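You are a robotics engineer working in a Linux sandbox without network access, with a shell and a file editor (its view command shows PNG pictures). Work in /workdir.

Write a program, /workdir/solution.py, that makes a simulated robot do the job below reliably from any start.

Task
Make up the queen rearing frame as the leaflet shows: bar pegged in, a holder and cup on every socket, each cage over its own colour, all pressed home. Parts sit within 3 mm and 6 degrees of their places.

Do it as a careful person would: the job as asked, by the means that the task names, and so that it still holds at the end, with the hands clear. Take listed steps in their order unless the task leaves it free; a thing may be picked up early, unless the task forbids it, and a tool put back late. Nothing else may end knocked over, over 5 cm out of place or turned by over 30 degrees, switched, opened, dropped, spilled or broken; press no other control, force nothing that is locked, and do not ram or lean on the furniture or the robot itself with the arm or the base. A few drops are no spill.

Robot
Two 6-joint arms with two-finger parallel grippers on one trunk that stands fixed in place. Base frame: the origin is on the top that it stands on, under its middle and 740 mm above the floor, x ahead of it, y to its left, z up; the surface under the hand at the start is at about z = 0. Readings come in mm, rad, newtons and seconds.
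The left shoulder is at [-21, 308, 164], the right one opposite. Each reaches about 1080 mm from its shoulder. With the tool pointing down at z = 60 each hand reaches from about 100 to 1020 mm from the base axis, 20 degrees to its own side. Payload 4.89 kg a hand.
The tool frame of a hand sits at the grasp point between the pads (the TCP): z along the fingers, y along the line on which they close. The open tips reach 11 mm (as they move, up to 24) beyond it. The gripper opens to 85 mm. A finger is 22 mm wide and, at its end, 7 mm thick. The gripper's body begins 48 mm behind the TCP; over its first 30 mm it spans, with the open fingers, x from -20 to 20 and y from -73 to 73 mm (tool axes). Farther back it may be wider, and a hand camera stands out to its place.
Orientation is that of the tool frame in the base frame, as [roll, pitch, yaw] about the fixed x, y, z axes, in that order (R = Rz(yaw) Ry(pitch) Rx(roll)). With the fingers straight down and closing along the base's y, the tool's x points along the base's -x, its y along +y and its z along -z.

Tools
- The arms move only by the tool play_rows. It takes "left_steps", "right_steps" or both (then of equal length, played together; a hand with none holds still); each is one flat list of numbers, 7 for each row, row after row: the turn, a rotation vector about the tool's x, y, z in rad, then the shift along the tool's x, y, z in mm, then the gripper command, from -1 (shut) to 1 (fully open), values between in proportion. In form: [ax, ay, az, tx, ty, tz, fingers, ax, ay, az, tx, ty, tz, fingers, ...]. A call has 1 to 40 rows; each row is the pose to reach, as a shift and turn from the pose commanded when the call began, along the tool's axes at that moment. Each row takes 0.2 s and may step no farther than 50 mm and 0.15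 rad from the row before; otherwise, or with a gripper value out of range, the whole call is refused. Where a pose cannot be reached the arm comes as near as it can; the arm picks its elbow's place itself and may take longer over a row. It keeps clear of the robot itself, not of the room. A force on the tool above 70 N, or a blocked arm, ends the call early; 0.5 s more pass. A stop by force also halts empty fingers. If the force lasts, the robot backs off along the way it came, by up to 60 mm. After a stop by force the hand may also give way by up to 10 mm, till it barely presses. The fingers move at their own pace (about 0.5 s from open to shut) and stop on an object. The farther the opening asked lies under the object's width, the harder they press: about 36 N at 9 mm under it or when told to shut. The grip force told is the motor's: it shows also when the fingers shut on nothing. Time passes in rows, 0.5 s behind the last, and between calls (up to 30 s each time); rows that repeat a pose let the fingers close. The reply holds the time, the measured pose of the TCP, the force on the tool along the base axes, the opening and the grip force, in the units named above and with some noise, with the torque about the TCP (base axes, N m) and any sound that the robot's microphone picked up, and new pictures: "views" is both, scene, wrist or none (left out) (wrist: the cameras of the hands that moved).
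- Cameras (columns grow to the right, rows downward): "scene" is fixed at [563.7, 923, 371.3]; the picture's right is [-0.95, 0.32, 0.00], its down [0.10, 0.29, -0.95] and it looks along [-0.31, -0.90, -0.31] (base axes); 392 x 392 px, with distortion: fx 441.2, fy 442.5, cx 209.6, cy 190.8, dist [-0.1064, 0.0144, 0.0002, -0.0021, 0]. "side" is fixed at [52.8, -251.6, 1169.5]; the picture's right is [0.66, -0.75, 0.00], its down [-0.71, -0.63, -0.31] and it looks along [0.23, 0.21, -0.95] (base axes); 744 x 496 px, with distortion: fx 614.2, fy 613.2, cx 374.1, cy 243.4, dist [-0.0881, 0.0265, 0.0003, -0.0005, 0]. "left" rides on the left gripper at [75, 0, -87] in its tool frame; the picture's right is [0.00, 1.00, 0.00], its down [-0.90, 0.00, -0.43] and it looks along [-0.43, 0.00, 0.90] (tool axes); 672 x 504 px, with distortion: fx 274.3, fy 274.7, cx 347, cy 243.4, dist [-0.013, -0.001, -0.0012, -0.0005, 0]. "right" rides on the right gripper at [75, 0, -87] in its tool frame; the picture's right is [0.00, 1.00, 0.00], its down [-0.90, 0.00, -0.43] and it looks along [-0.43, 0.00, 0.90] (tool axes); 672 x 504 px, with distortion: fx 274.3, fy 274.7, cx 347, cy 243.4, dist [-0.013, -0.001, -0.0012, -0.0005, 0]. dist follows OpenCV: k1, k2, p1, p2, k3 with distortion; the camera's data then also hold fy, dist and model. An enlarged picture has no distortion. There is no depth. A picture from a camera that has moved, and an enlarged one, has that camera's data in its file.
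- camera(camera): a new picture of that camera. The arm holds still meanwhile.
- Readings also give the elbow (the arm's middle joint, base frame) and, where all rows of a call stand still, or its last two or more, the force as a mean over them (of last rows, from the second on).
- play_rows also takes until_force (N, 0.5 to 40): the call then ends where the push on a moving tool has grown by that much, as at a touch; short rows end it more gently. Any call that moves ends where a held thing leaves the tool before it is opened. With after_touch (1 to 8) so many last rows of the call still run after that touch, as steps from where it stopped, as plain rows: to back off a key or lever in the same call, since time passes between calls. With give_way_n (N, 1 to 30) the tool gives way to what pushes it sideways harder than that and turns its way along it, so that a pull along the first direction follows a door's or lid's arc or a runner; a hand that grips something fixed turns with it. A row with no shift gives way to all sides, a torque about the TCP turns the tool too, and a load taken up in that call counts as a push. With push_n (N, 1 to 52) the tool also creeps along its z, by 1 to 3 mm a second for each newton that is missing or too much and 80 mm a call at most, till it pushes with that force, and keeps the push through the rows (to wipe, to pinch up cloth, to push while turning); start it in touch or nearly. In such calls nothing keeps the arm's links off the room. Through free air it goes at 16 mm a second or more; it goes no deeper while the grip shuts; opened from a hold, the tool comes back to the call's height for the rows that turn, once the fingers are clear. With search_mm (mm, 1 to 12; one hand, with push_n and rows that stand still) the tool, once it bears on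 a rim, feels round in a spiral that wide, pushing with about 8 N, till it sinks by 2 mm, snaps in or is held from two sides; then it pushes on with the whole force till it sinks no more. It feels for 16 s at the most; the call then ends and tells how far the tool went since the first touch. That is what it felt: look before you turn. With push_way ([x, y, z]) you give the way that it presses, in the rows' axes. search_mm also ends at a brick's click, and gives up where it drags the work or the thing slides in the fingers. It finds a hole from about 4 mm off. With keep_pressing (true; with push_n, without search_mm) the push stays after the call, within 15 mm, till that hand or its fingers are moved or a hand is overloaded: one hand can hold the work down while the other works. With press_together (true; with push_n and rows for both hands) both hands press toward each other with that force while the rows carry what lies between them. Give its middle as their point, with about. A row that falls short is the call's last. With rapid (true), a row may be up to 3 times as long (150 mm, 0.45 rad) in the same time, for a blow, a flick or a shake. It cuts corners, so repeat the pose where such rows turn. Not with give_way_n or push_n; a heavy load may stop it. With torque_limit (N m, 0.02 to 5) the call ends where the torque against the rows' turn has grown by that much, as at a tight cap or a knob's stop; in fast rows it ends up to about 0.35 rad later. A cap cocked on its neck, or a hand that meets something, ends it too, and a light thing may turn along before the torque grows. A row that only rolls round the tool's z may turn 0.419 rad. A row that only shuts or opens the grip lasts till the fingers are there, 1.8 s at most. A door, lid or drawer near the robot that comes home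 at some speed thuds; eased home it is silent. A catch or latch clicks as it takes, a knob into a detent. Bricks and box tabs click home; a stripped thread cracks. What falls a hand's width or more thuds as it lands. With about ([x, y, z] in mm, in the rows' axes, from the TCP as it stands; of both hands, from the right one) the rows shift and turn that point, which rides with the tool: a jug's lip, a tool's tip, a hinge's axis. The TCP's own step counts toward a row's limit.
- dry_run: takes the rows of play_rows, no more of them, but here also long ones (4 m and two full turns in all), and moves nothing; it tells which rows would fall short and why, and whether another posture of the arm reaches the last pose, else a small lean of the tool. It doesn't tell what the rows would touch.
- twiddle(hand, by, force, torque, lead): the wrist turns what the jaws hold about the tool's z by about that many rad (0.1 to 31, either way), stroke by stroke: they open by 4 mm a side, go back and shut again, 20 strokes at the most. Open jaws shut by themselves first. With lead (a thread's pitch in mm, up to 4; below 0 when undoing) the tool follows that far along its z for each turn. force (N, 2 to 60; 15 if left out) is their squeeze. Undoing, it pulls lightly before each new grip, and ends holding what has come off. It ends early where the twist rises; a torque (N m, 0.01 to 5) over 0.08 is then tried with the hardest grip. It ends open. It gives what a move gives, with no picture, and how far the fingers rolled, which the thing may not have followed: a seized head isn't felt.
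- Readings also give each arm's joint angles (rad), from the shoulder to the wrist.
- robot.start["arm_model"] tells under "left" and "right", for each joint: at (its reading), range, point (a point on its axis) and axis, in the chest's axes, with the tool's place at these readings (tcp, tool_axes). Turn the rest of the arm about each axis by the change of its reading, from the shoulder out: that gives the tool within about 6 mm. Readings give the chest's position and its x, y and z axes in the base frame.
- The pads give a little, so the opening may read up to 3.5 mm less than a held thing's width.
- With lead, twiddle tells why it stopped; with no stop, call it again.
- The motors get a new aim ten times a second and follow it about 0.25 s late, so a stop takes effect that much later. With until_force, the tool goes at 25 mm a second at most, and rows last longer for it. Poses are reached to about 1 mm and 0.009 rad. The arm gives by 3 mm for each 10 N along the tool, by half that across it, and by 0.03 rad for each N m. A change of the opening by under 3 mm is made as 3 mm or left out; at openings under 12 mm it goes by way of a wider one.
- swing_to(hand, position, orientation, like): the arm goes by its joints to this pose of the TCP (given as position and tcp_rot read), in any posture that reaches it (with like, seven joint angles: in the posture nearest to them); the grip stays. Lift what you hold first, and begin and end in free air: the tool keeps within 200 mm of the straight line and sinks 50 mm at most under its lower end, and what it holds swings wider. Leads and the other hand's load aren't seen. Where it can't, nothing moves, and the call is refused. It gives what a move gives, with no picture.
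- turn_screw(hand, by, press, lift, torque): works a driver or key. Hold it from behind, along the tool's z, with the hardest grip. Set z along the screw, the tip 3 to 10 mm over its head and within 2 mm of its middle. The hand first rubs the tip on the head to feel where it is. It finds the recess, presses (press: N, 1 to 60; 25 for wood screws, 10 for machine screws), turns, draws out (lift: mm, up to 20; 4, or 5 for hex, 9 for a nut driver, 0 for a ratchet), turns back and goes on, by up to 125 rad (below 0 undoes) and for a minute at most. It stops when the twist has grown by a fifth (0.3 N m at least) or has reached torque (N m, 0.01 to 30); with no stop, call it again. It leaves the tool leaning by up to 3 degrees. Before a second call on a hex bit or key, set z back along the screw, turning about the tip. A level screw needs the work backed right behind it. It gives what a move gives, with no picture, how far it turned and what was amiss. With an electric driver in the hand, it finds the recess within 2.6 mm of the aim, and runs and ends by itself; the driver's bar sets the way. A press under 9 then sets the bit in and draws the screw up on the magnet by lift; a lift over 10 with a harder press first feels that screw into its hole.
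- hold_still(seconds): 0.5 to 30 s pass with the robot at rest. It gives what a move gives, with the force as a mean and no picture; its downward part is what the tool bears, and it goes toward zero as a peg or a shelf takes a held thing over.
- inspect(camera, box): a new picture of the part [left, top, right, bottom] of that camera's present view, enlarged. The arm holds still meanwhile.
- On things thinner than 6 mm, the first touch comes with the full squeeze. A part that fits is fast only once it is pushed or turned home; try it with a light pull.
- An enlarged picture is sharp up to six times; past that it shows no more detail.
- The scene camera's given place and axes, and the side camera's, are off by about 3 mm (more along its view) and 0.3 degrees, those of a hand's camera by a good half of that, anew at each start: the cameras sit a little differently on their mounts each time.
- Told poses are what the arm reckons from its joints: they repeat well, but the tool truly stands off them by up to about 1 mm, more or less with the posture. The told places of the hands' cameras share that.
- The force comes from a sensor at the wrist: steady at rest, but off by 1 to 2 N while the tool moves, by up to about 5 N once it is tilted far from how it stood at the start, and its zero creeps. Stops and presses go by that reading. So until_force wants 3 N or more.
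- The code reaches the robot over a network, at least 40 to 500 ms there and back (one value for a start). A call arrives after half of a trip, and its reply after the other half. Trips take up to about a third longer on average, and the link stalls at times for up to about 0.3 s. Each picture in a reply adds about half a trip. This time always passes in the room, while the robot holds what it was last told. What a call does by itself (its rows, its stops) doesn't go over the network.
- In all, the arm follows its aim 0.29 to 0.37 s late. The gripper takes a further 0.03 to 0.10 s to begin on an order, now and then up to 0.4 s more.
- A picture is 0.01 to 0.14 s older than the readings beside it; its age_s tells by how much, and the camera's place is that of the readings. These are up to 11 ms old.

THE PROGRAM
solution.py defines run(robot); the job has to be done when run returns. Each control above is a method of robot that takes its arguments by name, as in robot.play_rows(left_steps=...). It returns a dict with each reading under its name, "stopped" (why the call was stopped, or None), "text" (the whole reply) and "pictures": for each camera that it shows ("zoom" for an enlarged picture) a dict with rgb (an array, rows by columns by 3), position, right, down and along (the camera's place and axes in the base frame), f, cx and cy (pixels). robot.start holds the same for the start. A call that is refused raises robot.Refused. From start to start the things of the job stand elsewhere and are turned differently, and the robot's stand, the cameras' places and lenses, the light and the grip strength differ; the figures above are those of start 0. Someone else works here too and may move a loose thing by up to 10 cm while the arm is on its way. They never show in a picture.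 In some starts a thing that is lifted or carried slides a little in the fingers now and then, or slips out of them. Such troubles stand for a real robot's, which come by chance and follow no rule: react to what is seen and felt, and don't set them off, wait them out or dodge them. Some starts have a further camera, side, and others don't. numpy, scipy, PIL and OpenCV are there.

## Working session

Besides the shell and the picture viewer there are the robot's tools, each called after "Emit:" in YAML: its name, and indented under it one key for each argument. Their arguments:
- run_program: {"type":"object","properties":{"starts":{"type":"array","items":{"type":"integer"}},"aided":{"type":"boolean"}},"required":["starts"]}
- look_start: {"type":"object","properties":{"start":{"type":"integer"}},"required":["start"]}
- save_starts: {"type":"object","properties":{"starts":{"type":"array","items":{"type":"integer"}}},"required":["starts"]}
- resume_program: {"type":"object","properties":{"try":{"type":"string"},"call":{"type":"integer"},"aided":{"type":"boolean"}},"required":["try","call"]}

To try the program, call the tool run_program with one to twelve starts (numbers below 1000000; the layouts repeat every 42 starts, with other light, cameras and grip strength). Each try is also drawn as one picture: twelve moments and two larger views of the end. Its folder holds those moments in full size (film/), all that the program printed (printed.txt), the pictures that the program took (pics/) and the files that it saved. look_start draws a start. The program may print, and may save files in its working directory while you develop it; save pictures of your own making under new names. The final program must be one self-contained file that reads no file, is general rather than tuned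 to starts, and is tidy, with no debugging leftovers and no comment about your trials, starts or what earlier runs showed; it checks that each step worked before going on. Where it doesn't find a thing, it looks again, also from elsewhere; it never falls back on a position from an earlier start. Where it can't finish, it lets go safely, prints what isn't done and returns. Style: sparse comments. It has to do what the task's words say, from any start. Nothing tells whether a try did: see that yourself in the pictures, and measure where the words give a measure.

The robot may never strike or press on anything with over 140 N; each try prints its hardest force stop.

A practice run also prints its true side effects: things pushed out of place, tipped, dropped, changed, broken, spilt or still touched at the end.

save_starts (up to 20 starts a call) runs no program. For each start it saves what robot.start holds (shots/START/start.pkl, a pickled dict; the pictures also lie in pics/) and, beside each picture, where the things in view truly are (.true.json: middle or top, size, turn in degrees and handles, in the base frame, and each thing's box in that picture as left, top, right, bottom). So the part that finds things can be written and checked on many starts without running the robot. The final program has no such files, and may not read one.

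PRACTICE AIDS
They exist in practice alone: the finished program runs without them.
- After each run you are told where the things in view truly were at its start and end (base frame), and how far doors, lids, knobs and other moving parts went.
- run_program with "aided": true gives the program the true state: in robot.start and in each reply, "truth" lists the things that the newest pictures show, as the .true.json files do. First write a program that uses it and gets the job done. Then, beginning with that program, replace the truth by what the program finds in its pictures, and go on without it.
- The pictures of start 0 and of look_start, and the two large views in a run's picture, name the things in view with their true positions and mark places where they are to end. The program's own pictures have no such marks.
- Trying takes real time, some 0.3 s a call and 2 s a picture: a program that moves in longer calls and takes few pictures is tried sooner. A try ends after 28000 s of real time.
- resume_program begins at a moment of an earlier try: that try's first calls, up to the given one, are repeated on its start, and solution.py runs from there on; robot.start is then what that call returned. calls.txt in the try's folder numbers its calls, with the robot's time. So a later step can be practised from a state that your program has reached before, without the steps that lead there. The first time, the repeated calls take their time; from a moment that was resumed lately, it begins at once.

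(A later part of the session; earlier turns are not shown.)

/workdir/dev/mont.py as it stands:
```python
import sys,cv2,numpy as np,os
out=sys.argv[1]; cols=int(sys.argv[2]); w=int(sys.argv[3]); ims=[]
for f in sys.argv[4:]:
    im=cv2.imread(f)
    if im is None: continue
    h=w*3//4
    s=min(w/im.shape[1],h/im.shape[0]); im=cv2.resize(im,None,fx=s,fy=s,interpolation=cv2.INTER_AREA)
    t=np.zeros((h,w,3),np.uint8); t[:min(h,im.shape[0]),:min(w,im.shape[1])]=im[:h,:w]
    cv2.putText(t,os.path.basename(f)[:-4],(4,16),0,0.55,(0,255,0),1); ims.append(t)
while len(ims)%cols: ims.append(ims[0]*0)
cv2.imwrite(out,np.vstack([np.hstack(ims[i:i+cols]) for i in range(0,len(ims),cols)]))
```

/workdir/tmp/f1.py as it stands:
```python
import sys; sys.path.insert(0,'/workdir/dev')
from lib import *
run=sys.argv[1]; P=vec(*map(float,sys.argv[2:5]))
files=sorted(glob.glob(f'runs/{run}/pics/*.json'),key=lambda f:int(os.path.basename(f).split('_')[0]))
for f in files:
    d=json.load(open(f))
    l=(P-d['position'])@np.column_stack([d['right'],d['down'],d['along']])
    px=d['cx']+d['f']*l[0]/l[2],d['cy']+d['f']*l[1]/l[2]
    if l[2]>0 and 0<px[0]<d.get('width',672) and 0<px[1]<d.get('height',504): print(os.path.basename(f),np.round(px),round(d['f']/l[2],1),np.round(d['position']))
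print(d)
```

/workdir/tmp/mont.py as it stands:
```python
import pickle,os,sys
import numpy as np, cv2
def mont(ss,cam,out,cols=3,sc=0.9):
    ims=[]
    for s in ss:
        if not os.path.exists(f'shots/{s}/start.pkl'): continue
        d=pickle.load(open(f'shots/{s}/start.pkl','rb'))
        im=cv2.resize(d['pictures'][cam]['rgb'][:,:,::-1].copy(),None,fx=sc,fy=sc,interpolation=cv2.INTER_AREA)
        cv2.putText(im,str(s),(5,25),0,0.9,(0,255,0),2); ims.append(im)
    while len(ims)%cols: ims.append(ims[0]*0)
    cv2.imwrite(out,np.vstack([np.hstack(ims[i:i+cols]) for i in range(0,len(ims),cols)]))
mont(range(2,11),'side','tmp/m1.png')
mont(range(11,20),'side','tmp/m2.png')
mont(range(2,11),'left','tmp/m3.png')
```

Emit:
run_program:
  starts: [234,235,237,238,239,240,241,242,243,244,245,246]

```text
start 234: the program ran to its end; ended at 2239 s after 1277 calls; force stops 0; side effects: none; picture: runs/062_start234/film.png
truly, at the start (base frame, mm): rearing frame middle [376.0, -79.0, 41.0], turned -90.0 degrees; cell bar middle [487.0, 239.0, 19.0], turned 80.0 degrees; locking peg middle [331.0, 292.0, 15.0], turned -3.0 degrees; locking peg middle [331.0, 168.0, 15.0], turned -166.0 degrees; cell cup middle [303.0, -449.0, 17.0], turned -178.0 degrees; cell cup middle [323.0, -519.0, 17.0], turned -36.0 degrees; cell cup middle [508.0, -500.0, 17.0], turned 100.0 degrees; cell cup middle [341.0, -380.0, 17.0], turned -129.0 degrees; cell cup middle [320.0, -424.0, 17.0], turned 92.0 degrees; cup holder middle [99.0, 269.0, 8.0], turned 105.0 degrees; queen cage middle [469.0, -507.0, 20.0], turned 110.0 degrees; cup holder middle [251.0, 309.0, 16.0], turned 36.0 degrees; queen cage middle [437.0, -459.0, 20.0], turned 140.0 degrees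; cup holder middle [258.0, 245.0, 16.0], turned 163.0 degrees; queen cage middle [481.0, -246.0, 20.0], turned 108.0 degrees; cup holder middle [242.0, 170.0, 16.0], turned -25.0 degrees
truly, at the end (base frame, mm): rearing frame middle [378.0, -81.0, 41.0], turned -90.0 degrees; cell bar middle [377.0, -82.0, 61.0], turned -90.0 degrees; locking peg middle [370.0, -203.0, 66.0], turned -90.0 degrees; locking peg middle [370.0, 40.0, 66.0], turned -90.0 degrees; cell cup middle [378.0, -82.0, 88.0], turned -13.0 degrees; cell cup middle [377.0, 6.0, 88.0], turned -113.0 degrees; cell cup middle [377.0, -37.0, 88.0], turned -150.0 degrees; cell cup middle [378.0, -170.0, 88.0], turned -134.0 degrees; cell cup middle [378.0, -126.0, 88.0], turned 100.0 degrees; queen cage middle [377.0, 6.0, 99.0], turned 10.0 degrees; cup holder middle [377.0, 6.0, 76.0], turned 85.0 degrees; queen cage middle [377.0, -38.0, 99.0], turned 4.0 degrees; cup holder middle [377.0, -170.0, 76.0], turned 54.0 degrees; queen cage middle [377.0, -82.0, 99.0], turned -155.0 degrees; cup holder middle [377.0, -38.0, 76.0], turned 82.0 degrees; queen cage middle [377.0, -126.0, 99.0], turned -156.0 degrees
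the cage on red: the red cage is not where it was; looking again
The frame is made up.

start 235: the program ran to its end; ended at 2926 s after 1371 calls; force stops 0; side effects: none; picture: runs/062_start235/film.png
truly, at the start (base frame, mm): rearing frame middle [317.0, -115.0, 41.0], turned 163.0 degrees; cell bar middle [404.0, 182.0, 19.0], turned -90.0 degrees; locking peg middle [336.0, 286.0, 15.0], turned -45.0 degrees; locking peg middle [350.0, 164.0, 15.0], turned -179.0 degrees; cell cup middle [321.0, -413.0, 17.0], turned 73.0 degrees; cell cup middle [388.0, -457.0, 17.0], turned 168.0 degrees; cell cup middle [297.0, -320.0, 17.0], turned 114.0 degrees; cell cup middle [458.0, -396.0, 17.0], turned 50.0 degrees; cell cup middle [451.0, -530.0, 17.0], turned 15.0 degrees; cup holder middle [182.0, 283.0, 16.0], turned 179.0 degrees; queen cage middle [306.0, -555.0, 20.0], turned -11.0 degrees; cup holder middle [85.0, 265.0, 8.0], turned 2.0 degrees; queen cage middle [252.0, -293.0, 20.0], turned -159.0 degrees; cup holder middle [240.0, 11.0, 8.0], turned -18.0 degrees; queen cage middle [380.0, -286.0, 20.0], turned 15.0 degrees; cup holder middle [231.0, 54.0, 16.0], turned -95.0 degrees
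truly, at the end (base frame, mm): rearing frame middle [315.0, -116.0, 41.0], turned 163.0 degrees; cell bar middle [314.0, -116.0, 61.0], turned 163.0 degrees; locking peg middle [200.0, -72.0, 66.0], turned 163.0 degrees; locking peg middle [433.0, -145.0, 66.0], turned 163.0 degrees; cell cup middle [272.0, -103.0, 88.0], turned -150.0 degrees; cell cup middle [355.0, -129.0, 88.0], turned -158.0 degrees; cell cup middle [230.0, -90.0, 88.0], turned -125.0 degrees; cell cup middle [314.0, -116.0, 88.0], turned 45.0 degrees; cell cup middle [398.0, -143.0, 88.0], turned 17.0 degrees; cup holder middle [230.0, -90.0, 76.0], turned 35.0 degrees; queen cage middle [398.0, -143.0, 99.0], turned -52.0 degrees; cup holder middle [398.0, -143.0, 76.0], turned 119.0 degrees; queen cage middle [356.0, -129.0, 99.0], turned -58.0 degrees; cup holder middle [314.0, -116.0, 76.0], turned 102.0 degrees; queen cage middle [314.0, -116.0, 99.0], turned -44.0 degrees; cup holder middle [356.0, -129.0, 76.0], turned -71.0 degrees
the holder on yellow: the holder is not where it was; looking again
the cage on red: the red cage is not where it was; looking again
The frame is made up.

start 237: the program ran to its end; ended at 2522 s after 1328 calls; force stops 0; side effects: none; picture: runs/062_start237/film.png
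truly, at the start (base frame, mm): rearing frame middle [379.0, -64.0, 41.0], turned -93.0 degrees; cell bar middle [457.0, 292.0, 19.0], turned 87.0 degrees; locking peg middle [361.0, 302.0, 15.0], turned -160.0 degrees; locking peg middle [411.0, 315.0, 15.0], turned 3.0 degrees; cell cup middle [517.0, -484.0, 17.0], turned 119.0 degrees; cell cup middle [367.0, -522.0, 9.0], turned -84.0 degrees; cell cup middle [440.0, -383.0, 17.0], turned 4.0 degrees; cell cup middle [515.0, -525.0, 9.0], turned -131.0 degrees; cell cup middle [374.0, -317.0, 17.0], turned 126.0 degrees; cup holder middle [297.0, 206.0, 16.0], turned -99.0 degrees; queen cage middle [384.0, -458.0, 20.0], turned 131.0 degrees; cup holder middle [132.0, 267.0, 8.0], turned -8.0 degrees; queen cage middle [337.0, -258.0, 19.0], turned -159.0 degrees; cup holder middle [120.0, 124.0, 8.0], turned 176.0 degrees; queen cage middle [386.0, -277.0, 20.0], turned 4.0 degrees; cup holder middle [179.0, 75.0, 8.0], turned 66.0 degrees
truly, at the end (base frame, mm): rearing frame middle [379.0, -65.0, 41.0], turned -93.0 degrees; cell bar middle [379.0, -66.0, 61.0], turned -93.0 degrees; locking peg middle [378.0, 56.0, 66.0], turned -93.0 degrees; locking peg middle [366.0, -187.0, 66.0], turned -93.0 degrees; cell cup middle [379.0, -66.0, 88.0], turned 20.0 degrees; cell cup middle [381.0, -22.0, 88.0], turned -78.0 degrees; cell cup middle [376.0, -110.0, 88.0], turned -49.0 degrees; cell cup middle [383.0, 21.0, 88.0], turned -57.0 degrees; cell cup middle [375.0, -154.0, 88.0], turned -25.0 degrees; cup holder middle [379.0, -66.0, 76.0], turned 156.0 degrees; queen cage middle [383.0, 22.0, 99.0], turned 49.0 degrees; cup holder middle [383.0, 22.0, 76.0], turned 80.0 degrees; queen cage middle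 [381.0, -22.0, 99.0], turned -35.0 degrees; cup holder middle [377.0, -110.0, 76.0], turned 56.0 degrees; queen cage middle [379.0, -66.0, 99.0], turned -37.0 degrees; cup holder middle [381.0, -22.0, 76.0], turned 62.0 degrees
the holder on red: the holder is not where it was; looking again
The frame is made up.

start 238: the program ran to its end; ended at 2193 s after 1180 calls; force stops 0; side effects: none; picture: runs/062_start238/film.png
truly, at the start (base frame, mm): rearing frame middle [311.0, -58.0, 41.0], turned 148.0 degrees; cell bar middle [442.0, 344.0, 19.0], turned 14.0 degrees; locking peg middle [404.0, 201.0, 15.0], turned 28.0 degrees; locking peg middle [509.0, 171.0, 15.0], turned -79.0 degrees; cell cup middle [472.0, -523.0, 9.0], turned -72.0 degrees; cell cup middle [358.0, -476.0, 17.0], turned 15.0 degrees; cell cup middle [464.0, -340.0, 17.0], turned -136.0 degrees; cell cup middle [340.0, -291.0, 17.0], turned -158.0 degrees; cell cup middle [367.0, -323.0, 17.0], turned 85.0 degrees; cup holder middle [155.0, 261.0, 8.0], turned 101.0 degrees; queen cage middle [368.0, -189.0, 12.0], turned -136.0 degrees; cup holder middle [255.0, 329.0, 16.0], turned 78.0 degrees; queen cage middle [490.0, -416.0, 20.0], turned -116.0 degrees; cup holder middle [257.0, 142.0, 16.0], turned 50.0 degrees; queen cage middle [397.0, -286.0, 20.0], turned -180.0 degrees; cup holder middle [209.0, 199.0, 8.0], turned 124.0 degrees
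truly, at the end (base frame, mm): rearing frame middle [310.0, -57.0, 41.0], turned 147.0 degrees; cell bar middle [309.0, -57.0, 61.0], turned 147.0 degrees; locking peg middle [416.0, -116.0, 66.0], turned 147.0 degrees; locking peg middle [211.0, 15.0, 66.0], turned 147.0 degrees; cell cup middle [383.0, -104.0, 88.0], turned 78.0 degrees; cell cup middle [347.0, -80.0, 88.0], turned -69.0 degrees; cell cup middle [309.0, -56.0, 88.0], turned 125.0 degrees; cell cup middle [235.0, -9.0, 88.0], turned -125.0 degrees; cell cup middle [272.0, -33.0, 88.0], turned 6.0 degrees; cup holder middle [272.0, -33.0, 76.0], turned 57.0 degrees; queen cage middle [383.0, -104.0, 99.0], turned -26.0 degrees; cup holder middle [346.0, -80.0, 76.0], turned 2.0 degrees; queen cage middle [346.0, -80.0, 99.0], turned -36.0 degrees; cup holder middle [383.0, -104.0, 76.0], turned 80.0 degrees; queen cage middle [309.0, -57.0, 99.0], turned 3.0 degrees; cup holder middle [235.0, -9.0, 76.0], turned -103.0 degrees
the bar: the bar is not in the fingers; looking again
the cage on white: the white cage is not in the fingers; looking again
The frame is made up.

start 239: the program ran to its end; ended at 2506 s after 1205 calls; force stops 0; side effects: none; picture: runs/062_start239/film.png
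truly, at the start (base frame, mm): rearing frame middle [320.0, -120.0, 41.0], turned -90.0 degrees; cell bar middle [441.0, 292.0, 19.0], turned 62.0 degrees; locking peg middle [258.0, 103.0, 17.0], turned 39.0 degrees; locking peg middle [421.0, 120.0, 15.0], turned 116.0 degrees; cell cup middle [252.0, -359.0, 17.0], turned -67.0 degrees; cell cup middle [325.0, -451.0, 17.0], turned -14.0 degrees; cell cup middle [288.0, -356.0, 17.0], turned 90.0 degrees; cell cup middle [417.0, -441.0, 17.0], turned 57.0 degrees; cell cup middle [297.0, -417.0, 17.0], turned -39.0 degrees; cup holder middle [65.0, 275.0, 8.0], turned -32.0 degrees; queen cage middle [277.0, -554.0, 20.0], turned 3.0 degrees; cup holder middle [168.0, 263.0, 8.0], turned -130.0 degrees; queen cage middle [460.0, -368.0, 20.0], turned 176.0 degrees; cup holder middle [188.0, 6.0, 8.0], turned 149.0 degrees; queen cage middle [422.0, -151.0, 12.0], turned 89.0 degrees; cup holder middle [194.0, 178.0, 16.0], turned 180.0 degrees
truly, at the end (base frame, mm): rearing frame middle [321.0, -122.0, 41.0], turned -90.0 degrees; cell bar middle [321.0, -122.0, 61.0], turned -90.0 degrees; locking peg middle [314.0, 0.0, 66.0], turned -90.0 degrees; locking peg middle [312.0, -244.0, 66.0], turned -90.0 degrees; cell cup middle [320.0, -166.0, 88.0], turned -132.0 degrees; cell cup middle [321.0, -78.0, 88.0], turned 117.0 degrees; cell cup middle [320.0, -209.0, 88.0], turned -137.0 degrees; cell cup middle [321.0, -34.0, 88.0], turned 37.0 degrees; cell cup middle [321.0, -122.0, 88.0], turned 100.0 degrees; cup holder middle [322.0, -34.0, 76.0], turned 61.0 degrees; queen cage middle [322.0, -34.0, 99.0], turned -174.0 degrees; cup holder middle [321.0, -78.0, 76.0], turned 2.0 degrees; queen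 cage middle [321.0, -78.0, 99.0], turned -12.0 degrees; cup holder middle [321.0, -166.0, 76.0], turned -75.0 degrees; queen cage middle [321.0, -122.0, 99.0], turned 30.0 degrees; cup holder middle [320.0, -210.0, 76.0], turned 59.0 degrees
the holder on red: the holder is not in the fingers; looking again
The frame is made up.

start 240: the program ran to its end; ended at 2558 s after 1366 calls; force stops 0; side effects: none; picture: runs/062_start240/film.png
truly, at the start (base frame, mm): rearing frame middle [318.0, 129.0, 41.0], turned 139.0 degrees; cell bar middle [465.0, 435.0, 19.0], turned -90.0 degrees; locking peg middle [389.0, 418.0, 15.0], turned 51.0 degrees; locking peg middle [402.0, 524.0, 15.0], turned -6.0 degrees; cell cup middle [382.0, -235.0, 17.0], turned -27.0 degrees; cell cup middle [522.0, -287.0, 17.0], turned 150.0 degrees; cell cup middle [373.0, -265.0, 17.0], turned -1.0 degrees; cell cup middle [310.0, -146.0, 17.0], turned -149.0 degrees; cell cup middle [369.0, -324.0, 9.0], turned -3.0 degrees; cup holder middle [300.0, 465.0, 16.0], turned 160.0 degrees; queen cage middle [476.0, -314.0, 20.0], turned -14.0 degrees; cup holder middle [179.0, 482.0, 8.0], turned 156.0 degrees; queen cage middle [382.0, -160.0, 20.0], turned 107.0 degrees; cup holder middle [275.0, 416.0, 16.0], turned 116.0 degrees; queen cage middle [403.0, -50.0, 20.0], turned -19.0 degrees; cup holder middle [204.0, 377.0, 8.0], turned 12.0 degrees
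truly, at the end (base frame, mm): rearing frame middle [315.0, 130.0, 41.0], turned 140.0 degrees; cell bar middle [315.0, 130.0, 61.0], turned 140.0 degrees; locking peg middle [414.0, 57.0, 66.0], turned 140.0 degrees; locking peg middle [227.0, 214.0, 66.0], turned 139.0 degrees; cell cup middle [282.0, 158.0, 88.0], turned -136.0 degrees; cell cup middle [382.0, 73.0, 88.0], turned 33.0 degrees; cell cup middle [315.0, 130.0, 88.0], turned -137.0 degrees; cell cup middle [249.0, 187.0, 88.0], turned 108.0 degrees; cell cup middle [349.0, 102.0, 88.0], turned -171.0 degrees; cup holder middle [248.0, 187.0, 76.0], turned 27.0 degrees; queen cage middle [382.0, 72.0, 99.0], turned 50.0 degrees; cup holder middle [282.0, 158.0, 76.0], turned -11.0 degrees; queen cage middle [349.0, 101.0, 99.0], turned -27.0 degrees; cup holder middle [315.0, 130.0, 76.0], turned -21.0 degrees; queen cage middle [315.0, 130.0, 99.0], turned -89.0 degrees; cup holder middle [349.0, 101.0, 76.0], turned -78.0 degrees
the cage on white: the white cage is not where it was; looking again
the cage on white: no such part is to be seen; looking again
The frame is made up.

start 241: the program ran to its end; ended at 4380 s after 1963 calls; force stops 0; side effects: none; picture: runs/062_start241/film.png
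truly, at the start (base frame, mm): rearing frame middle [353.0, 23.0, 41.0], turned 44.0 degrees; cell bar middle [468.0, 349.0, 19.0], turned -171.0 degrees; locking peg middle [350.0, 472.0, 12.0], turned 125.0 degrees; locking peg middle [438.0, 290.0, 15.0], turned -107.0 degrees; cell cup middle [339.0, -362.0, 17.0], turned -152.0 degrees; cell cup middle [311.0, -151.0, 17.0], turned -7.0 degrees; cell cup middle [309.0, -407.0, 17.0], turned -85.0 degrees; cell cup middle [413.0, -447.0, 9.0], turned -33.0 degrees; cell cup middle [416.0, -324.0, 17.0], turned 92.0 degrees; cup holder middle [261.0, 415.0, 16.0], turned -48.0 degrees; queen cage middle [468.0, -273.0, 20.0], turned -46.0 degrees; cup holder middle [244.0, 352.0, 16.0], turned -8.0 degrees; queen cage middle [389.0, -377.0, 20.0], turned 139.0 degrees; cup holder middle [116.0, 263.0, 8.0], turned 106.0 degrees; queen cage middle [372.0, -183.0, 20.0], turned -129.0 degrees; cup holder middle [278.0, 267.0, 16.0], turned 35.0 degrees
truly, at the end (base frame, mm): rearing frame middle [353.0, 27.0, 41.0], turned 45.0 degrees; cell bar middle [352.0, 26.0, 61.0], turned 45.0 degrees; locking peg middle [445.0, 108.0, 66.0], turned 6.0 degrees; locking peg middle [272.0, -65.0, 66.0], turned 47.0 degrees; cell cup middle [352.0, 26.0, 88.0], turned -134.0 degrees; cell cup middle [414.0, 88.0, 88.0], turned 15.0 degrees; cell cup middle [321.0, -5.0, 88.0], turned -21.0 degrees; cell cup middle [290.0, -36.0, 88.0], turned 29.0 degrees; cell cup middle [383.0, 57.0, 88.0], turned -122.0 degrees; cup holder middle [384.0, 57.0, 76.0], turned 87.0 degrees; queen cage middle [290.0, -36.0, 99.0], turned -13.0 degrees; cup holder middle [321.0, -5.0, 76.0], turned 15.0 degrees; queen cage middle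 [321.0, -5.0, 99.0], turned -43.0 degrees; cup holder middle [415.0, 88.0, 76.0], turned 46.0 degrees; queen cage middle [352.0, 26.0, 99.0], turned -43.0 degrees; cup holder middle [290.0, -36.0, 76.0], turned 56.0 degrees
the peg at the white end: the peg is not home; looking again
the peg at the white end: the peg is not home; looking again
the peg at the white end: the peg is not home; looking again
the peg at the white end: the peg is not home; looking again
the peg at the white end: the peg is not home; looking again
the peg at the white end: the peg is not home; looking again
the peg at the white end: the peg is not home; looking again
the peg at the white end: the peg is not home; looking again
the peg at the white end: the peg is not home; looking again
Not done: the peg at the white end

start 242: the program ran to its end; ended at 2848 s after 1438 calls; force stops 0; side effects: none; picture: runs/062_start242/film.png
truly, at the start (base frame, mm): rearing frame middle [348.0, 155.0, 41.0], turned 161.0 degrees; cell bar middle [506.0, 385.0, 19.0], turned 10.0 degrees; locking peg middle [532.0, 521.0, 7.0], turned 5.0 degrees; locking peg middle [543.0, 452.0, 10.0], turned -81.0 degrees; cell cup middle [316.0, -36.0, 17.0], turned -37.0 degrees; cell cup middle [414.0, -310.0, 17.0], turned -91.0 degrees; cell cup middle [332.0, -293.0, 17.0], turned -151.0 degrees; cell cup middle [302.0, -167.0, 17.0], turned -54.0 degrees; cell cup middle [373.0, -291.0, 17.0], turned 42.0 degrees; cup holder middle [250.0, 524.0, 16.0], turned 39.0 degrees; queen cage middle [381.0, -127.0, 20.0], turned -118.0 degrees; cup holder middle [176.0, 484.0, 8.0], turned 76.0 degrees; queen cage middle [464.0, -215.0, 20.0], turned -105.0 degrees; cup holder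 middle [200.0, 457.0, 8.0], turned -16.0 degrees; queen cage middle [496.0, -24.0, 17.0], turned 30.0 degrees; cup holder middle [246.0, 327.0, 16.0], turned -30.0 degrees
truly, at the end (base frame, mm): rearing frame middle [333.0, 128.0, 41.0], turned 175.0 degrees; cell bar middle [333.0, 129.0, 61.0], turned 174.0 degrees; locking peg middle [228.0, 168.0, 42.0], turned 149.0 degrees; locking peg middle [456.0, 124.0, 66.0], turned 174.0 degrees; cell cup middle [245.0, 137.0, 88.0], turned -70.0 degrees; cell cup middle [420.0, 120.0, 88.0], turned -155.0 degrees; cell cup middle [377.0, 125.0, 88.0], turned -114.0 degrees; cell cup middle [289.0, 133.0, 88.0], turned -85.0 degrees; cell cup middle [333.0, 128.0, 88.0], turned 18.0 degrees; cup holder middle [245.0, 137.0, 76.0], turned -62.0 degrees; queen cage middle [420.0, 120.0, 99.0], turned -17.0 degrees; cup holder middle [420.0, 120.0, 76.0], turned 89.0 degrees; queen cage middle [377.0, 125.0, 99.0], turned -48.0 degrees; cup holder middle [333.0, 129.0, 76.0], turned -153.0 degrees; queen cage middle [333.0, 129.0, 99.0], turned -103.0 degrees; cup holder middle [377.0, 125.0, 76.0], turned 10.0 degrees
the peg at the blue end: the left hand met something; looking again
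the peg at the blue end: the peg is not in its place; looking again
the peg at the blue end: no such part is to be seen; looking again
the peg at the blue end: no such part is to be seen; looking again
the peg at the blue end: no such part is to be seen; looking again
the peg at the blue end: no such part is to be seen; looking again
Not done: the peg at the blue end

start 243: the program ran to its end; ended at 2527 s after 1271 calls; force stops 0; side effects: none; picture: runs/062_start243/film.png
truly, at the start (base frame, mm): rearing frame middle [337.0, -67.0, 41.0], turned -90.0 degrees; cell bar middle [315.0, 374.0, 19.0], turned 2.0 degrees; locking peg middle [399.0, 173.0, 15.0], turned 114.0 degrees; locking peg middle [392.0, 305.0, 15.0], turned -46.0 degrees; cell cup middle [349.0, -544.0, 9.0], turned 128.0 degrees; cell cup middle [324.0, -364.0, 17.0], turned -171.0 degrees; cell cup middle [265.0, -346.0, 17.0], turned 169.0 degrees; cell cup middle [416.0, -455.0, 17.0], turned -51.0 degrees; cell cup middle [303.0, -319.0, 17.0], turned 92.0 degrees; cup holder middle [128.0, 314.0, 11.0], turned 176.0 degrees; queen cage middle [368.0, -374.0, 20.0], turned -143.0 degrees; cup holder middle [44.0, 262.0, 8.0], turned 58.0 degrees; queen cage middle [269.0, -449.0, 20.0], turned -82.0 degrees; cup holder middle [32.0, 84.0, 8.0], turned 133.0 degrees; queen cage middle [406.0, -246.0, 19.0], turned 98.0 degrees; cup holder middle [35.0, 174.0, 8.0], turned 120.0 degrees
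truly, at the end (base frame, mm): rearing frame middle [338.0, -69.0, 41.0], turned -90.0 degrees; cell bar middle [339.0, -69.0, 61.0], turned -90.0 degrees; locking peg middle [332.0, 53.0, 66.0], turned -90.0 degrees; locking peg middle [330.0, -191.0, 66.0], turned -90.0 degrees; cell cup middle [339.0, 18.0, 88.0], turned -86.0 degrees; cell cup middle [338.0, -70.0, 88.0], turned -38.0 degrees; cell cup middle [338.0, -113.0, 88.0], turned 167.0 degrees; cell cup middle [339.0, -26.0, 88.0], turned 115.0 degrees; cell cup middle [338.0, -157.0, 88.0], turned -143.0 degrees; cup holder middle [339.0, 19.0, 76.0], turned -43.0 degrees; queen cage middle [339.0, 19.0, 99.0], turned 99.0 degrees; cup holder middle [339.0, -69.0, 76.0], turned 134.0 degrees; queen cage middle [339.0, -25.0, 99.0], turned -86.0 degrees; cup holder middle [339.0, -25.0, 76.0], turned 91.0 degrees; queen cage middle [339.0, -69.0, 99.0], turned -34.0 degrees; queen cage middle [338.0, -113.0, 99.0], turned 30.0 degrees
The frame is made up.

start 244: the program ran to its end; ended at 2880 s after 1470 calls; force stops 0; side effects: none; picture: runs/062_start244/film.png
truly, at the start (base frame, mm): rearing frame middle [370.0, 130.0, 41.0], turned -90.0 degrees; cell bar middle [521.0, 489.0, 19.0], turned 56.0 degrees; locking peg middle [325.0, 534.0, 15.0], turned 154.0 degrees; locking peg middle [354.0, 333.0, 15.0], turned -178.0 degrees; cell cup middle [338.0, -124.0, 17.0], turned 59.0 degrees; cell cup middle [553.0, -263.0, 6.0], turned 89.0 degrees; cell cup middle [368.0, -189.0, 17.0], turned -79.0 degrees; cell cup middle [395.0, -113.0, 17.0], turned -52.0 degrees; cell cup middle [307.0, -82.0, 17.0], turned 128.0 degrees; cup holder middle [238.0,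 486.0, 16.0], turned 94.0 degrees; queen cage middle [486.0, -281.0, 20.0], turned -159.0 degrees; cup holder middle [213.0, 571.0, 8.0], turned -149.0 degrees; queen cage middle [518.0, -191.0, 20.0], turned 20.0 degrees; cup holder middle [243.0, 355.0, 16.0], turned -14.0 degrees; queen cage middle [485.0, 115.0, 12.0], turned -32.0 degrees; cup holder middle [209.0, 273.0, 8.0], turned 71.0 degrees
truly, at the end (base frame, mm): rearing frame middle [371.0, 128.0, 41.0], turned -90.0 degrees; cell bar middle [371.0, 128.0, 61.0], turned -90.0 degrees; locking peg middle [362.0, 7.0, 66.0], turned -91.0 degrees; locking peg middle [364.0, 251.0, 66.0], turned -90.0 degrees; cell cup middle [371.0, 128.0, 88.0], turned 101.0 degrees; cell cup middle [372.0, 215.0, 88.0], turned -72.0 degrees; cell cup middle [372.0, 172.0, 88.0], turned 3.0 degrees; cell cup middle [371.0, 84.0, 88.0], turned 71.0 degrees; cell cup middle [370.0, 40.0, 88.0], turned -167.0 degrees; cup holder middle [371.0, 172.0, 76.0], turned 101.0 degrees; queen cage middle [372.0, 216.0, 99.0], turned -140.0 degrees; cup holder middle [372.0, 216.0, 76.0], turned 180.0 degrees; queen cage middle [371.0, 172.0, 99.0], turned -8.0 degrees; queen cage middle [371.0, 128.0, 99.0], turned 12.0 degrees; queen cage middle [371.0, 84.0, 99.0], turned 89.0 degrees; cup holder middle [371.0, 128.0, 76.0], turned 69.0 degrees
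the holder on white: the holder is not where it was; looking again
the cage on green: the green cage is not where it was; looking again
The frame is made up.

start 245: the program ran to its end; ended at 2880 s after 1334 calls; force stops 0; side effects: none; picture: runs/062_start245/film.png
truly, at the start (base frame, mm): rearing frame middle [308.0, 143.0, 41.0], turned 161.0 degrees; cell bar middle [513.0, 500.0, 19.0], turned -97.0 degrees; locking peg middle [367.0, 357.0, 15.0], turned -70.0 degrees; locking peg middle [337.0, 416.0, 15.0], turned 139.0 degrees; cell cup middle [510.0, -93.0, 17.0], turned -9.0 degrees; cell cup middle [472.0, -175.0, 17.0], turned -52.0 degrees; cell cup middle [349.0, -146.0, 17.0], turned -53.0 degrees; cell cup middle [373.0, -222.0, 17.0], turned 41.0 degrees; cell cup middle [520.0, -261.0, 17.0], turned -63.0 degrees; cup holder middle [244.0, 521.0, 16.0], turned -57.0 degrees; queen cage middle [305.0, -205.0, 20.0], turned -84.0 degrees; cup holder middle [219.0, 567.0, 11.0], turned -174.0 degrees; queen cage middle [411.0, -389.0, 12.0], turned -46.0 degrees; cup holder middle [125.0, 287.0, 8.0], turned -28.0 degrees; queen cage middle [405.0, 33.0, 12.0], turned -105.0 degrees; cup holder middle [283.0, 268.0, 8.0], turned 73.0 degrees
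truly, at the end (base frame, mm): rearing frame middle [306.0, 141.0, 41.0], turned 161.0 degrees; cell bar middle [305.0, 142.0, 61.0], turned 161.0 degrees; locking peg middle [423.0, 108.0, 66.0], turned 161.0 degrees; locking peg middle [193.0, 189.0, 66.0], turned 161.0 degrees; cell cup middle [264.0, 157.0, 88.0], turned -136.0 degrees; cell cup middle [305.0, 142.0, 88.0], turned 57.0 degrees; cell cup middle [222.0, 171.0, 88.0], turned -78.0 degrees; cell cup middle [347.0, 128.0, 88.0], turned 167.0 degrees; cell cup middle [389.0, 113.0, 88.0], turned 25.0 degrees; cup holder middle [222.0, 171.0, 76.0], turned 29.0 degrees; queen cage middle [388.0, 113.0, 99.0], turned -42.0 degrees; cup holder middle [388.0, 113.0, 76.0], turned 10.0 degrees; queen cage middle [347.0, 127.0, 99.0], turned -112.0 degrees; cup holder middle [347.0, 127.0, 76.0], turned -21.0 degrees; queen cage middle [305.0, 142.0, 99.0], turned 114.0 degrees; cup holder middle [264.0, 156.0, 76.0], turned 97.0 degrees
the peg at the blue end: the peg is not where it was; looking again
the holder on yellow: the left hand fell short; looking again
The frame is made up.

start 246: the program ran to its end; ended at 2741 s after 1321 calls; force stops 0; side effects: none; picture: runs/062_start246/film.png
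truly, at the start (base frame, mm): rearing frame middle [310.0, 39.0, 41.0], turned 26.0 degrees; cell bar middle [316.0, 372.0, 19.0], turned 90.0 degrees; locking peg middle [523.0, 331.0, 15.0], turned -51.0 degrees; locking peg middle [436.0, 243.0, 15.0], turned 136.0 degrees; cell cup middle [475.0, -202.0, 17.0], turned -74.0 degrees; cell cup middle [463.0, -245.0, 17.0], turned -73.0 degrees; cell cup middle [355.0, -274.0, 17.0], turned -120.0 degrees; cell cup middle [665.0, -230.0, 9.0], turned 170.0 degrees; cell cup middle [388.0, -222.0, 17.0], turned -71.0 degrees; cup holder middle [240.0, 435.0, 16.0], turned -82.0 degrees; queen cage middle [454.0, -377.0, 20.0], turned 151.0 degrees; cup holder middle [168.0, 361.0, 8.0], turned 45.0 degrees; queen cage middle [338.0, -348.0, 20.0], turned 96.0 degrees; cup holder middle [156.0, 232.0, 8.0], turned -160.0 degrees; queen cage middle [475.0, -166.0, 20.0], turned -144.0 degrees; cup holder middle [287.0, 203.0, 16.0], turned 101.0 degrees
truly, at the end (base frame, mm): rearing frame middle [310.0, 43.0, 41.0], turned 26.0 degrees; cell bar middle [310.0, 43.0, 61.0], turned 26.0 degrees; locking peg middle [423.0, 89.0, 66.0], turned 26.0 degrees; locking peg middle [204.0, -17.0, 66.0], turned 26.0 degrees; cell cup middle [349.0, 61.0, 88.0], turned 162.0 degrees; cell cup middle [270.0, 24.0, 88.0], turned -168.0 degrees; cell cup middle [309.0, 42.0, 88.0], turned 179.0 degrees; cell cup middle [230.0, 4.0, 88.0], turned -127.0 degrees; cell cup middle [388.0, 80.0, 88.0], turned -16.0 degrees; cup holder middle [230.0, 5.0, 76.0], turned 27.0 degrees; queen cage middle [230.0, 5.0, 99.0], turned -61.0 degrees; cup holder middle [270.0, 24.0, 76.0], turned 88.0 degrees; queen cage middle [270.0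, 24.0, 99.0], turned -104.0 degrees; cup holder middle [349.0, 62.0, 76.0], turned 70.0 degrees; queen cage middle [310.0, 43.0, 99.0], turned -122.0 degrees; cup holder middle [389.0, 81.0, 76.0], turned 159.0 degrees
The frame is made up.
```

```bash
cd /workdir; python3 tmp/f1.py 062_start241 452 101 66 | grep zoom | cut -c1-70 | awk '{printf "%s | ", $0} NR%2==0 {print ""}' | head -90
```

```text
007_zoom.json [387. 277.] 1.4 [396.  60. 398.] | 017_zoom.json [ 39. 281.] 1.4 [396. 310. 398.] | 
031_zoom.json [555. 280.] 1.4 [395. -60. 397.] | 051_zoom.json [339. 311.] 5.7 [445. 107. 246.] | 
053_zoom.json [279. 273.] 5.7 [371.  34. 213.] | 082_zoom.json [261. 260.] 5.8 [401.  12. 212.] | 
084_zoom.json [354. 328.] 5.7 [440. 107. 245.] | 087_zoom.json [325. 330.] 5.4 [345. 148. 213.] | 
089_zoom.json [415. 260.] 5.8 [513. 182. 213.] | 199_zoom.json [465.  17.] 1.9 [373. 113. 246.] | 
328_zoom.json [329. 174.] 5.0 [567. -18. 200.] | 334_zoom.json [328. 318.] 5.0 [564. -17. 156.] | 
356_zoom.json [323. 171.] 6.1 [531.  16. 155.] | 362_zoom.json [334. 211.] 4.9 [445. 106. 252.] | 
364_zoom.json [334. 223.] 5.0 [540.  13. 194.] | 386_zoom.json [488.   2.] 9.0 [508. 180. 130.] | 
401_zoom.json [316.   0.] 6.3 [487. 106. 238.] | 722_zoom.json [106. 170.] 6.2 [434.  14. 214.] | 
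738_zoom.json [124. 219.] 5.6 [434.  16. 249.] | 1035_zoom.json [633.  76.] 6.9 [494. 126. 200.] | 
1037_zoom.json [440. 173.] 7.8 [421.  51. 166.] | 1060_zoom.json [203.  41.] 4.3 [381. -38. 136.] | 
1075_zoom.json [228. 286.] 3.5 [397.  14. 286.] | 1107_zoom.json [ 99. 105.] 3.5 [383. -75. 150.] | 
1124_zoom.json [ 69. 294.] 3.5 [403. -16. 286.] | 1285_zoom.json [180.  93.] 4.4 [509.  -7. 228.] | 
1287_zoom.json [304. 228.] 4.8 [445. 106. 252.] | 1289_zoom.json [330. 221.] 5.0 [539.  12. 196.] | 
1291_zoom.json [301. 223.] 4.8 [445. 108. 252.] | 1293_zoom.json [330. 219.] 5.0 [539.  13. 195.] | 
1310_zoom.json [332. 207.] 4.9 [445. 107. 251.] | 1312_zoom.json [332. 218.] 5.0 [538.  13. 196.] | 
2036_zoom.json [181.  87.] 4.5 [510.  -4. 226.] | 2038_zoom.json [300. 219.] 4.8 [445. 107. 252.] | 
2040_zoom.json [332. 214.] 5.1 [538.  14. 195.] | 
```

```bash
cd /workdir && cat src/50_hand.py
```

```text
STIFFNESS = 2.4  # N for each mm that the arm is aimed into something


class Setback(Exception):
    """A step did not work; the job looks again and goes on from what it finds."""


class FrameLost(Setback):
    pass


class Touched(Setback):
    pass


class PartLost(Setback):
    def __init__(self, part, why="is not where it was"):
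        super().__init__(f"the {part} {why}")
        self.part = part


class Hand:
    """One arm: its readings, its moves and its camera."""

    def __init__(self, robot, name, scene):
        self.robot, self.name, self.scene, self.other = robot, name, scene, None
        self.limb = Limb(robot.start["arm_model"][name], vec(*robot.start["chest position"]))
        self.side = self.limb.mirror[1, 1]
        self.read(robot.start)
        self.opening = round(self.width)
        self.lens = robot.camera(camera=name)["pictures"][name]
        self.camera = inverse(self.T) @ View(self.lens).told
        self.mount = np.eye(4)
        self.held = self.hold = self.grasp = None
        self.snapped, self.barred = False, []
        self.foot = carry(self.limb.mirror, self.limb.shoulder)[:2]
        scene.feet.append(self.foot)
        self.home = self.limb.joints(pose((340, 640 * self.side, 330), DOWN))

    def call(self, control, **arguments):
        try:
            reply = getattr(self.robot, control)(**arguments)
        except self.robot.Refused as refusal:
            raise Setback(f"refused: {refusal}") from None
        self.snapped |= "snap" in str(reply.get("heard"))
        return reply

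    def read(self, reply):
        get = lambda key: reply[f"{self.name}_{key}"]
        self.T = pose(get("position"), Rotation.from_euler("xyz", get("tcp_rot")).as_matrix())
        self.q = np.array(get("joint angles"))[JOINTS]
        self.width = get("width")
        self.force = vec(*reply.get(f"{self.name}_mean force", get("force")))

    def play(self, poses, opening=None, **options):
        """Goes through the poses, as far as the arm follows them. Tells why the robot stopped early, if it did."""
        self.opening = self.opening if opening is None else opening
        while poses:
            n = next((i for i, T in enumerate(poses) if i == 40 or apart(self.T, T)[1] > 2.9), len(poses))
            back, fingers = inverse(self.T), np.clip(self.opening / 42.5 - 1, -1, 1)
            steps = [float(v) for T in poses[:n] for v in (*rotvec(back @ T), *(back @ T)[:3, 3], fingers)]
            reply = self.call("play_rows", **{f"{self.name}_steps": steps}, **options)
            self.read(reply)
            self.other.read(reply)
            if self.held and self.width < self.grasp.width - 2.5:
                raise Setback(f"the {self.held} is not in the fingers")
            if reply["stopped"]:
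                log("      stopped:", reply["stopped"][:70], self.T[:3, 3], self.force)
                return reply["stopped"]
            poses = poses[n:] if apart(self.T, poses[n - 1])[0] < 4 else []
        return None

    def steps(self, goal, pace=40.0, start=None):
        start = self.T if start is None else start
        way, angle = apart(start, goal)
        n = int(max(way / pace, angle / min(0.12, pace / 150))) + 1
        return [blend(start, goal, (i + 1) / n) for i in range(n)]

    def line(self, goal, pace=40.0, **options):
        return self.play(self.steps(goal, pace) + [goal], **options)

    def approach(self, goal, pace=5.0):
        """Goes straight to a pose close to other things, and stops at a touch."""
        touched = self.line(goal, pace, until_force=7)
        for _ in range(2):
            way, angle = apart(self.T, goal)
            if way < (2 if touched else 5) and (way > 0.35 or angle > 0.004):
                self.line(goal, 5)
        if apart(self.T, goal)[0] > 2:
            log("      short", goal[:3, 3], self.T[:3, 3], self.q, self.force)
            self.bar(goal)
            raise Touched(f"the {self.name} hand met something") if touched else Setback(f"the {self.name} hand fell short")

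    def rest(self, opening=None):
        self.play([self.T] * 3, opening)
        return self.force

    def nudge(self, by):
        return self.play([shifted(self.T, by * share) for share in (0.5, 1, 1, 1)])

    def push(self, way, reach, limit, zero, step=3.0, drift=np.inf):
        """Pushes on till the tool has gone reach, bears limit N, has felt a snap or has yielded drift sideways; then eases off.

        zero is the force in free air. Gives where the tool stood under the load, and that load.
        """
        start, stopped = self.T[:3, 3], False
        for _ in range(30):
            force, place = self.force - zero, self.T[:3, 3]
            left, load = reach - (place - start) @ way, -force @ way
            log("      push", round(left, 1), force, self.width, "SNAP" * self.snapped)
            if stopped or left < 0.3 or load > limit or self.snapped and load > 8 or norm(np.cross(place - start, way)) > drift:
                break
            on = min(step, max(1.0, (limit - load) / STIFFNESS + 0.5 + (load < 1) * step), left + 0.3 + 0.3 * max(load, 0))
            stopped = self.nudge(on * way + 0.15 * (force + load * way))
        if norm(force) > 2:
            self.nudge(0.85 * force / STIFFNESS if load > 5 else 0.2 * force)
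        return place, load

    def posture(self, T):
        """The joint angles for a tool pose, or None if it is out of reach or like one that the arm has failed to reach."""
        q = self.limb.joints(T)
        return None if q is None or any(np.abs(q - bad).max() < 0.15 for bad in self.barred) else q

    def bar(self, T):
        self.barred += [q for q in [self.limb.joints(T)] if q is not None]

    def arm_room(self, q, T, obstacles, other=None):
        """The room left round the arm and the body of the hand."""
        upper, fore, wrist = self.limb.balls(q)
        hand = placed(T, BODY_BALLS)
        outer = np.vstack([wrist + (0, 0, 0, 9), hand, placed(T, FINGER_ZONE)])
        theirs = self.other.bulk(tuple(self.other.home if other is None else other))
        return min(obstacles.room(hand), obstacles.room(np.vstack([fore, wrist])) - 15, gap(outer, upper) - 16,
                   gap(hand, fore) - 15, gap(np.vstack([upper, fore, outer]), theirs) - 15)

    @functools.lru_cache(8)
    def bulk(self, q):
        T = self.limb.tool(q)
        return np.vstack(self.limb.balls(q) + [placed(T, BODY_BALLS), placed(T, grid((0,), (-45, 45), (-40, 0), 35))])

    def travel_room(self, q, obstacles, other=None):
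        T = self.limb.tool(q)
        tips = placed(T, finger_balls(round(self.opening))[::3])
        if self.held:
            tips = np.vstack([tips, placed(T @ self.hold, self.held.balls())])
        return min(self.arm_room(q, T, obstacles, other) + 8, obstacles.room(tips), tips[:, 2].min() - 25)

    def postures(self, a, b):
        return np.linspace(a, b, 2 + int(np.abs(b - a).max() / 0.03))

    def route(self, goal, extra, clearance):
        """Postures that lead to the posture goal, clear of everything, by way of some usual and some extra stops."""
        obstacles, ends = self.scene.obstacles(without=[self.held]), [self.q, goal]
        stops = [shifted(self.limb.tool(q), rise * Z) for q in ends for rise in (50, 120, 220)]
        stops += [pose((x, y * self.side, 330), turn(yaw * Z) @ DOWN)
                  for x, y in ((450, 0), (450, 300), (400, 550)) for yaw in (-2.2, 0, 2.2)]
        nodes = ends + [q for q in map(self.posture, stops) if q is not None]
        scatter = np.random.default_rng(0).normal(0, 0.3, (extra, 6))
        nodes += [q for q in scatter + np.resize(ends, (extra, 6))
                  if self.limb.joints(self.limb.tool(q)) is not None and self.travel_room(q, obstacles, self.other.q) > clearance]
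        spare = [self.travel_room(q, obstacles, self.other.q) for q in ends]

        def free(a, b):
            for q in self.postures(a, b)[2::3]:
                need = min([clearance] + [s - 2 + 1.4 * clearance * np.abs(q - e).max() for s, e in zip(spare, ends)])
                if self.travel_room(q, obstacles, self.other.q) < need:
                    return False
            return True

        cost = lambda a, b: 0.1 + norm((a - b) * (2, 2, 1.5, 1, 1, 0.7))
        queue, reached = [(0.0, 0.0, [0])], set()
        while queue:
            _, gone, path = heapq.heappop(queue)
            here = nodes[path[-1]]
            if path[-1] in reached or len(path) > 1 and not free(nodes[path[-2]], here):
                continue
            if path[-1] == 1:
                return [nodes[i] for i in path]
            reached.add(path[-1])
            for i, q in enumerate(nodes):
                if i not in reached:
                    heapq.heappush(queue, (gone + cost(here, q) + cost(q, goal), gone + cost(here, q), path + [i]))
        return None

    def set_fingers(self, opening):
        """Opens or shuts the empty fingers, higher up if they have no room for that here."""
        if opening == self.opening:
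            return
        sweep = np.vstack([finger_balls(round(width)) for width in np.linspace(self.opening, opening, 6)])
        for _ in range(3):
            if self.scene.obstacles().room(placed(self.T, sweep)) < 9:
                log("      rise")
                self.line(shifted(self.T, 20 * upward(self.T)), 10)
        self.rest(opening)

    def way_to(self, goal):
        """Tool poses, a row apart, along a free way to the goal."""
        q = self.limb.joints(goal)
        route = q is not None and (self.route(q, 0, 18) or self.route(q, 60, 14) or self.route(q, 120, 8))
        if not route:
            self.bar(goal)
            raise Setback(f"no free way for the {self.name} arm")
        fine = [self.limb.tool(p) for a, b in zip(route, route[1:]) for p in self.postures(a, b)]
        poses = [self.T]
        for T, after in zip(fine, fine[1:]):
            way, angle = apart(poses[-1], after)
            if way > 45 or angle > 0.135:
                poses.append(T)
        return poses[1:] + self.steps(goal, start=poses[-1]) + [goal]

    def travel(self, goal, opening=None):
        """Takes the tool to a pose in free air, by a planned way."""
        if opening is not None:
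            self.set_fingers(opening)
        for _ in range(3):
            if stopped := self.play(self.way_to(goal)):
                raise Setback(f"the {self.name} arm did not arrive: {stopped}")
            if apart(self.T, goal)[0] > 1.5:
                self.rest()
            way, angle = apart(self.T, goal)
            if way < 5 and angle < 0.03:
                return
            log("      short", goal[:3, 3], self.T[:3, 3], self.q)
        self.bar(goal)
        raise Setback(f"the {self.name} arm fell short")

    @property
    def parked(self):
        return np.abs(self.q - self.home).max() < 0.05

    def park(self):
        if not self.parked:
            self.travel(self.limb.tool(self.home))

    def view(self, point=None, span=0.0, box=None):
        """A picture that shows span mm round the point, or the given part of the camera's field, or all of it."""
        height, width = self.lens["rgb"].shape[:2]
        if point is not None:
            local = carry(inverse(self.T @ self.camera), point)
            half = np.clip(span / 2 * self.lens["f"] / local[2], width / 12, width / 2) * vec(1, height / width)
            middle = vec(self.lens["cx"], self.lens["cy"]) + self.lens["f"] * local[:2] / local[2]
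            middle = np.clip(middle, half, (width, height) - half)
            box = np.r_[middle - half, middle + half].clip(0, (width, height) * 2)
        if box is None:
            picture = self.call("camera", camera=self.name)["pictures"][self.name]
        else:
            picture = self.call("inspect", camera=self.name, box=[float(v) for v in box])["pictures"]["zoom"]
        robot = self.limb.balls(self.q)[:2] + [self.other.bulk(tuple(self.other.q)), rod((0, 0, 20), (-100, 0, 500), 48)]
        robot = np.vstack(robot + [rod((*foot, 0), (*foot, 140), 66) for foot in self.scene.feet])
        return View(picture, self.T, self.mount, [(hand_shape(self.width), self.T)], robot)

    def viewpoint(self, point, slant, azimuth=None, distance=185.0):
        """A tool pose from which the camera has a clear sight of the point, near to the wished slant and azimuth."""
        obstacles, options = self.scene.obstacles(without=[self.held]), []
        for a, less, lean, more in itertools.product(np.arange(-np.pi, np.pi, np.pi / 8), (0, 0.25, 0.5), (-0.2, -0.6, 0.15), (0, 45, 110)):
            off = abs(slant - less)
            R = turn(a * Z) @ turn(-(off + lean) * Y) @ DOWN
            eye = point - (distance + more) * (np.sin(off) * heading(a) - np.cos(off) * Z)
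            T = pose(eye - R @ self.camera[:3, 3], R)
            q = self.posture(T)
            if q is not None:
                wish = 0 if azimuth is None else 6 * abs(wrap(a - azimuth))
                options.append((norm((q - self.q) * (1, 1, 1, 1, 1, 0.6)) + wish + 10 * less + 2 * abs(lean + 0.2) + more / 25, T, q, eye))
        round_it = point + 12 * np.array([X, -X, Y, -Y, Z])
        hidden = lambda shape, P, eye: shape.hides(carry(inverse(P), round_it), carry(inverse(P), eye)).any()
        screens = [(shape, P) for shape, P in self.scene.fixed() if not hidden(shape, P, point + 200 * Z)]
        assembly, back = self.scene.assembly(), inverse(self.scene.frame)
        covered = lambda eye: point[2] < RAIL_TOP and assembly.hides(carry(back, [point]), carry(back, eye))[0]
        for _, T, q, eye in sorted(options, key=lambda option: option[0] + 20 * covered(option[3])):
            if not any(hidden(shape, P, eye) for shape, P in screens) and self.travel_room(q, obstacles) > 20:
                return T
        return None
```

```bash
cd /workdir/runs/062_start241/pics && python3 /workdir/dev/mont.py /workdir/tmp/m241.png 4 400 328_zoom.png 334_zoom.png 356_zoom.png 362_zoom.png 364_zoom.png 1037_zoom.png 1287_zoom.png 1289_zoom.png 1310_zoom.png 1312_zoom.png 2038_zoom.png 2040_zoom.png; ls *.png | sort -n | awk -F_ '$1>1280 && $1<1480' | tr '\n' ' '; echo;  ls *.png | sort -n | tail -30 | tr '\n' ' '; ls *.png | wc -l
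```

```text
1281_zoom.png 1285_zoom.png 1287_zoom.png 1289_zoom.png 1291_zoom.png 1293_zoom.png 1310_zoom.png 1312_zoom.png 1314_zoom.png 1316_zoom.png 1318_zoom.png 1320_zoom.png 1335_zoom.png 1337_zoom.png 1350_zoom.png 1352_zoom.png 1366_zoom.png 1368_zoom.png 1381_zoom.png 1383_zoom.png 1396_zoom.png 1398_zoom.png 1400_zoom.png 1402_zoom.png 1413_zoom.png 1416_zoom.png 1429_zoom.png 1431_zoom.png 1444_zoom.png 1446_zoom.png 1459_zoom.png 1461_zoom.png 1474_zoom.png 1476_zoom.png 1479_zoom.png 
1870_zoom.png 1883_zoom.png 1885_zoom.png 1898_zoom.png 1900_zoom.png 1913_zoom.png 1915_zoom.png 1928_zoom.png 1930_zoom.png 1942_zoom.png 1944_zoom.png 1946_zoom.png 1948_zoom.png 1961_zoom.png 1963_zoom.png 1976_zoom.png 1978_zoom.png 1991_zoom.png 1993_zoom.png 2006_zoom.png 2008_zoom.png 2021_zoom.png 2024_zoom.png 2026_zoom.png 2028_zoom.png 2030_zoom.png 2032_zoom.png 2036_zoom.png 2038_zoom.png 2040_zoom.png 362
```

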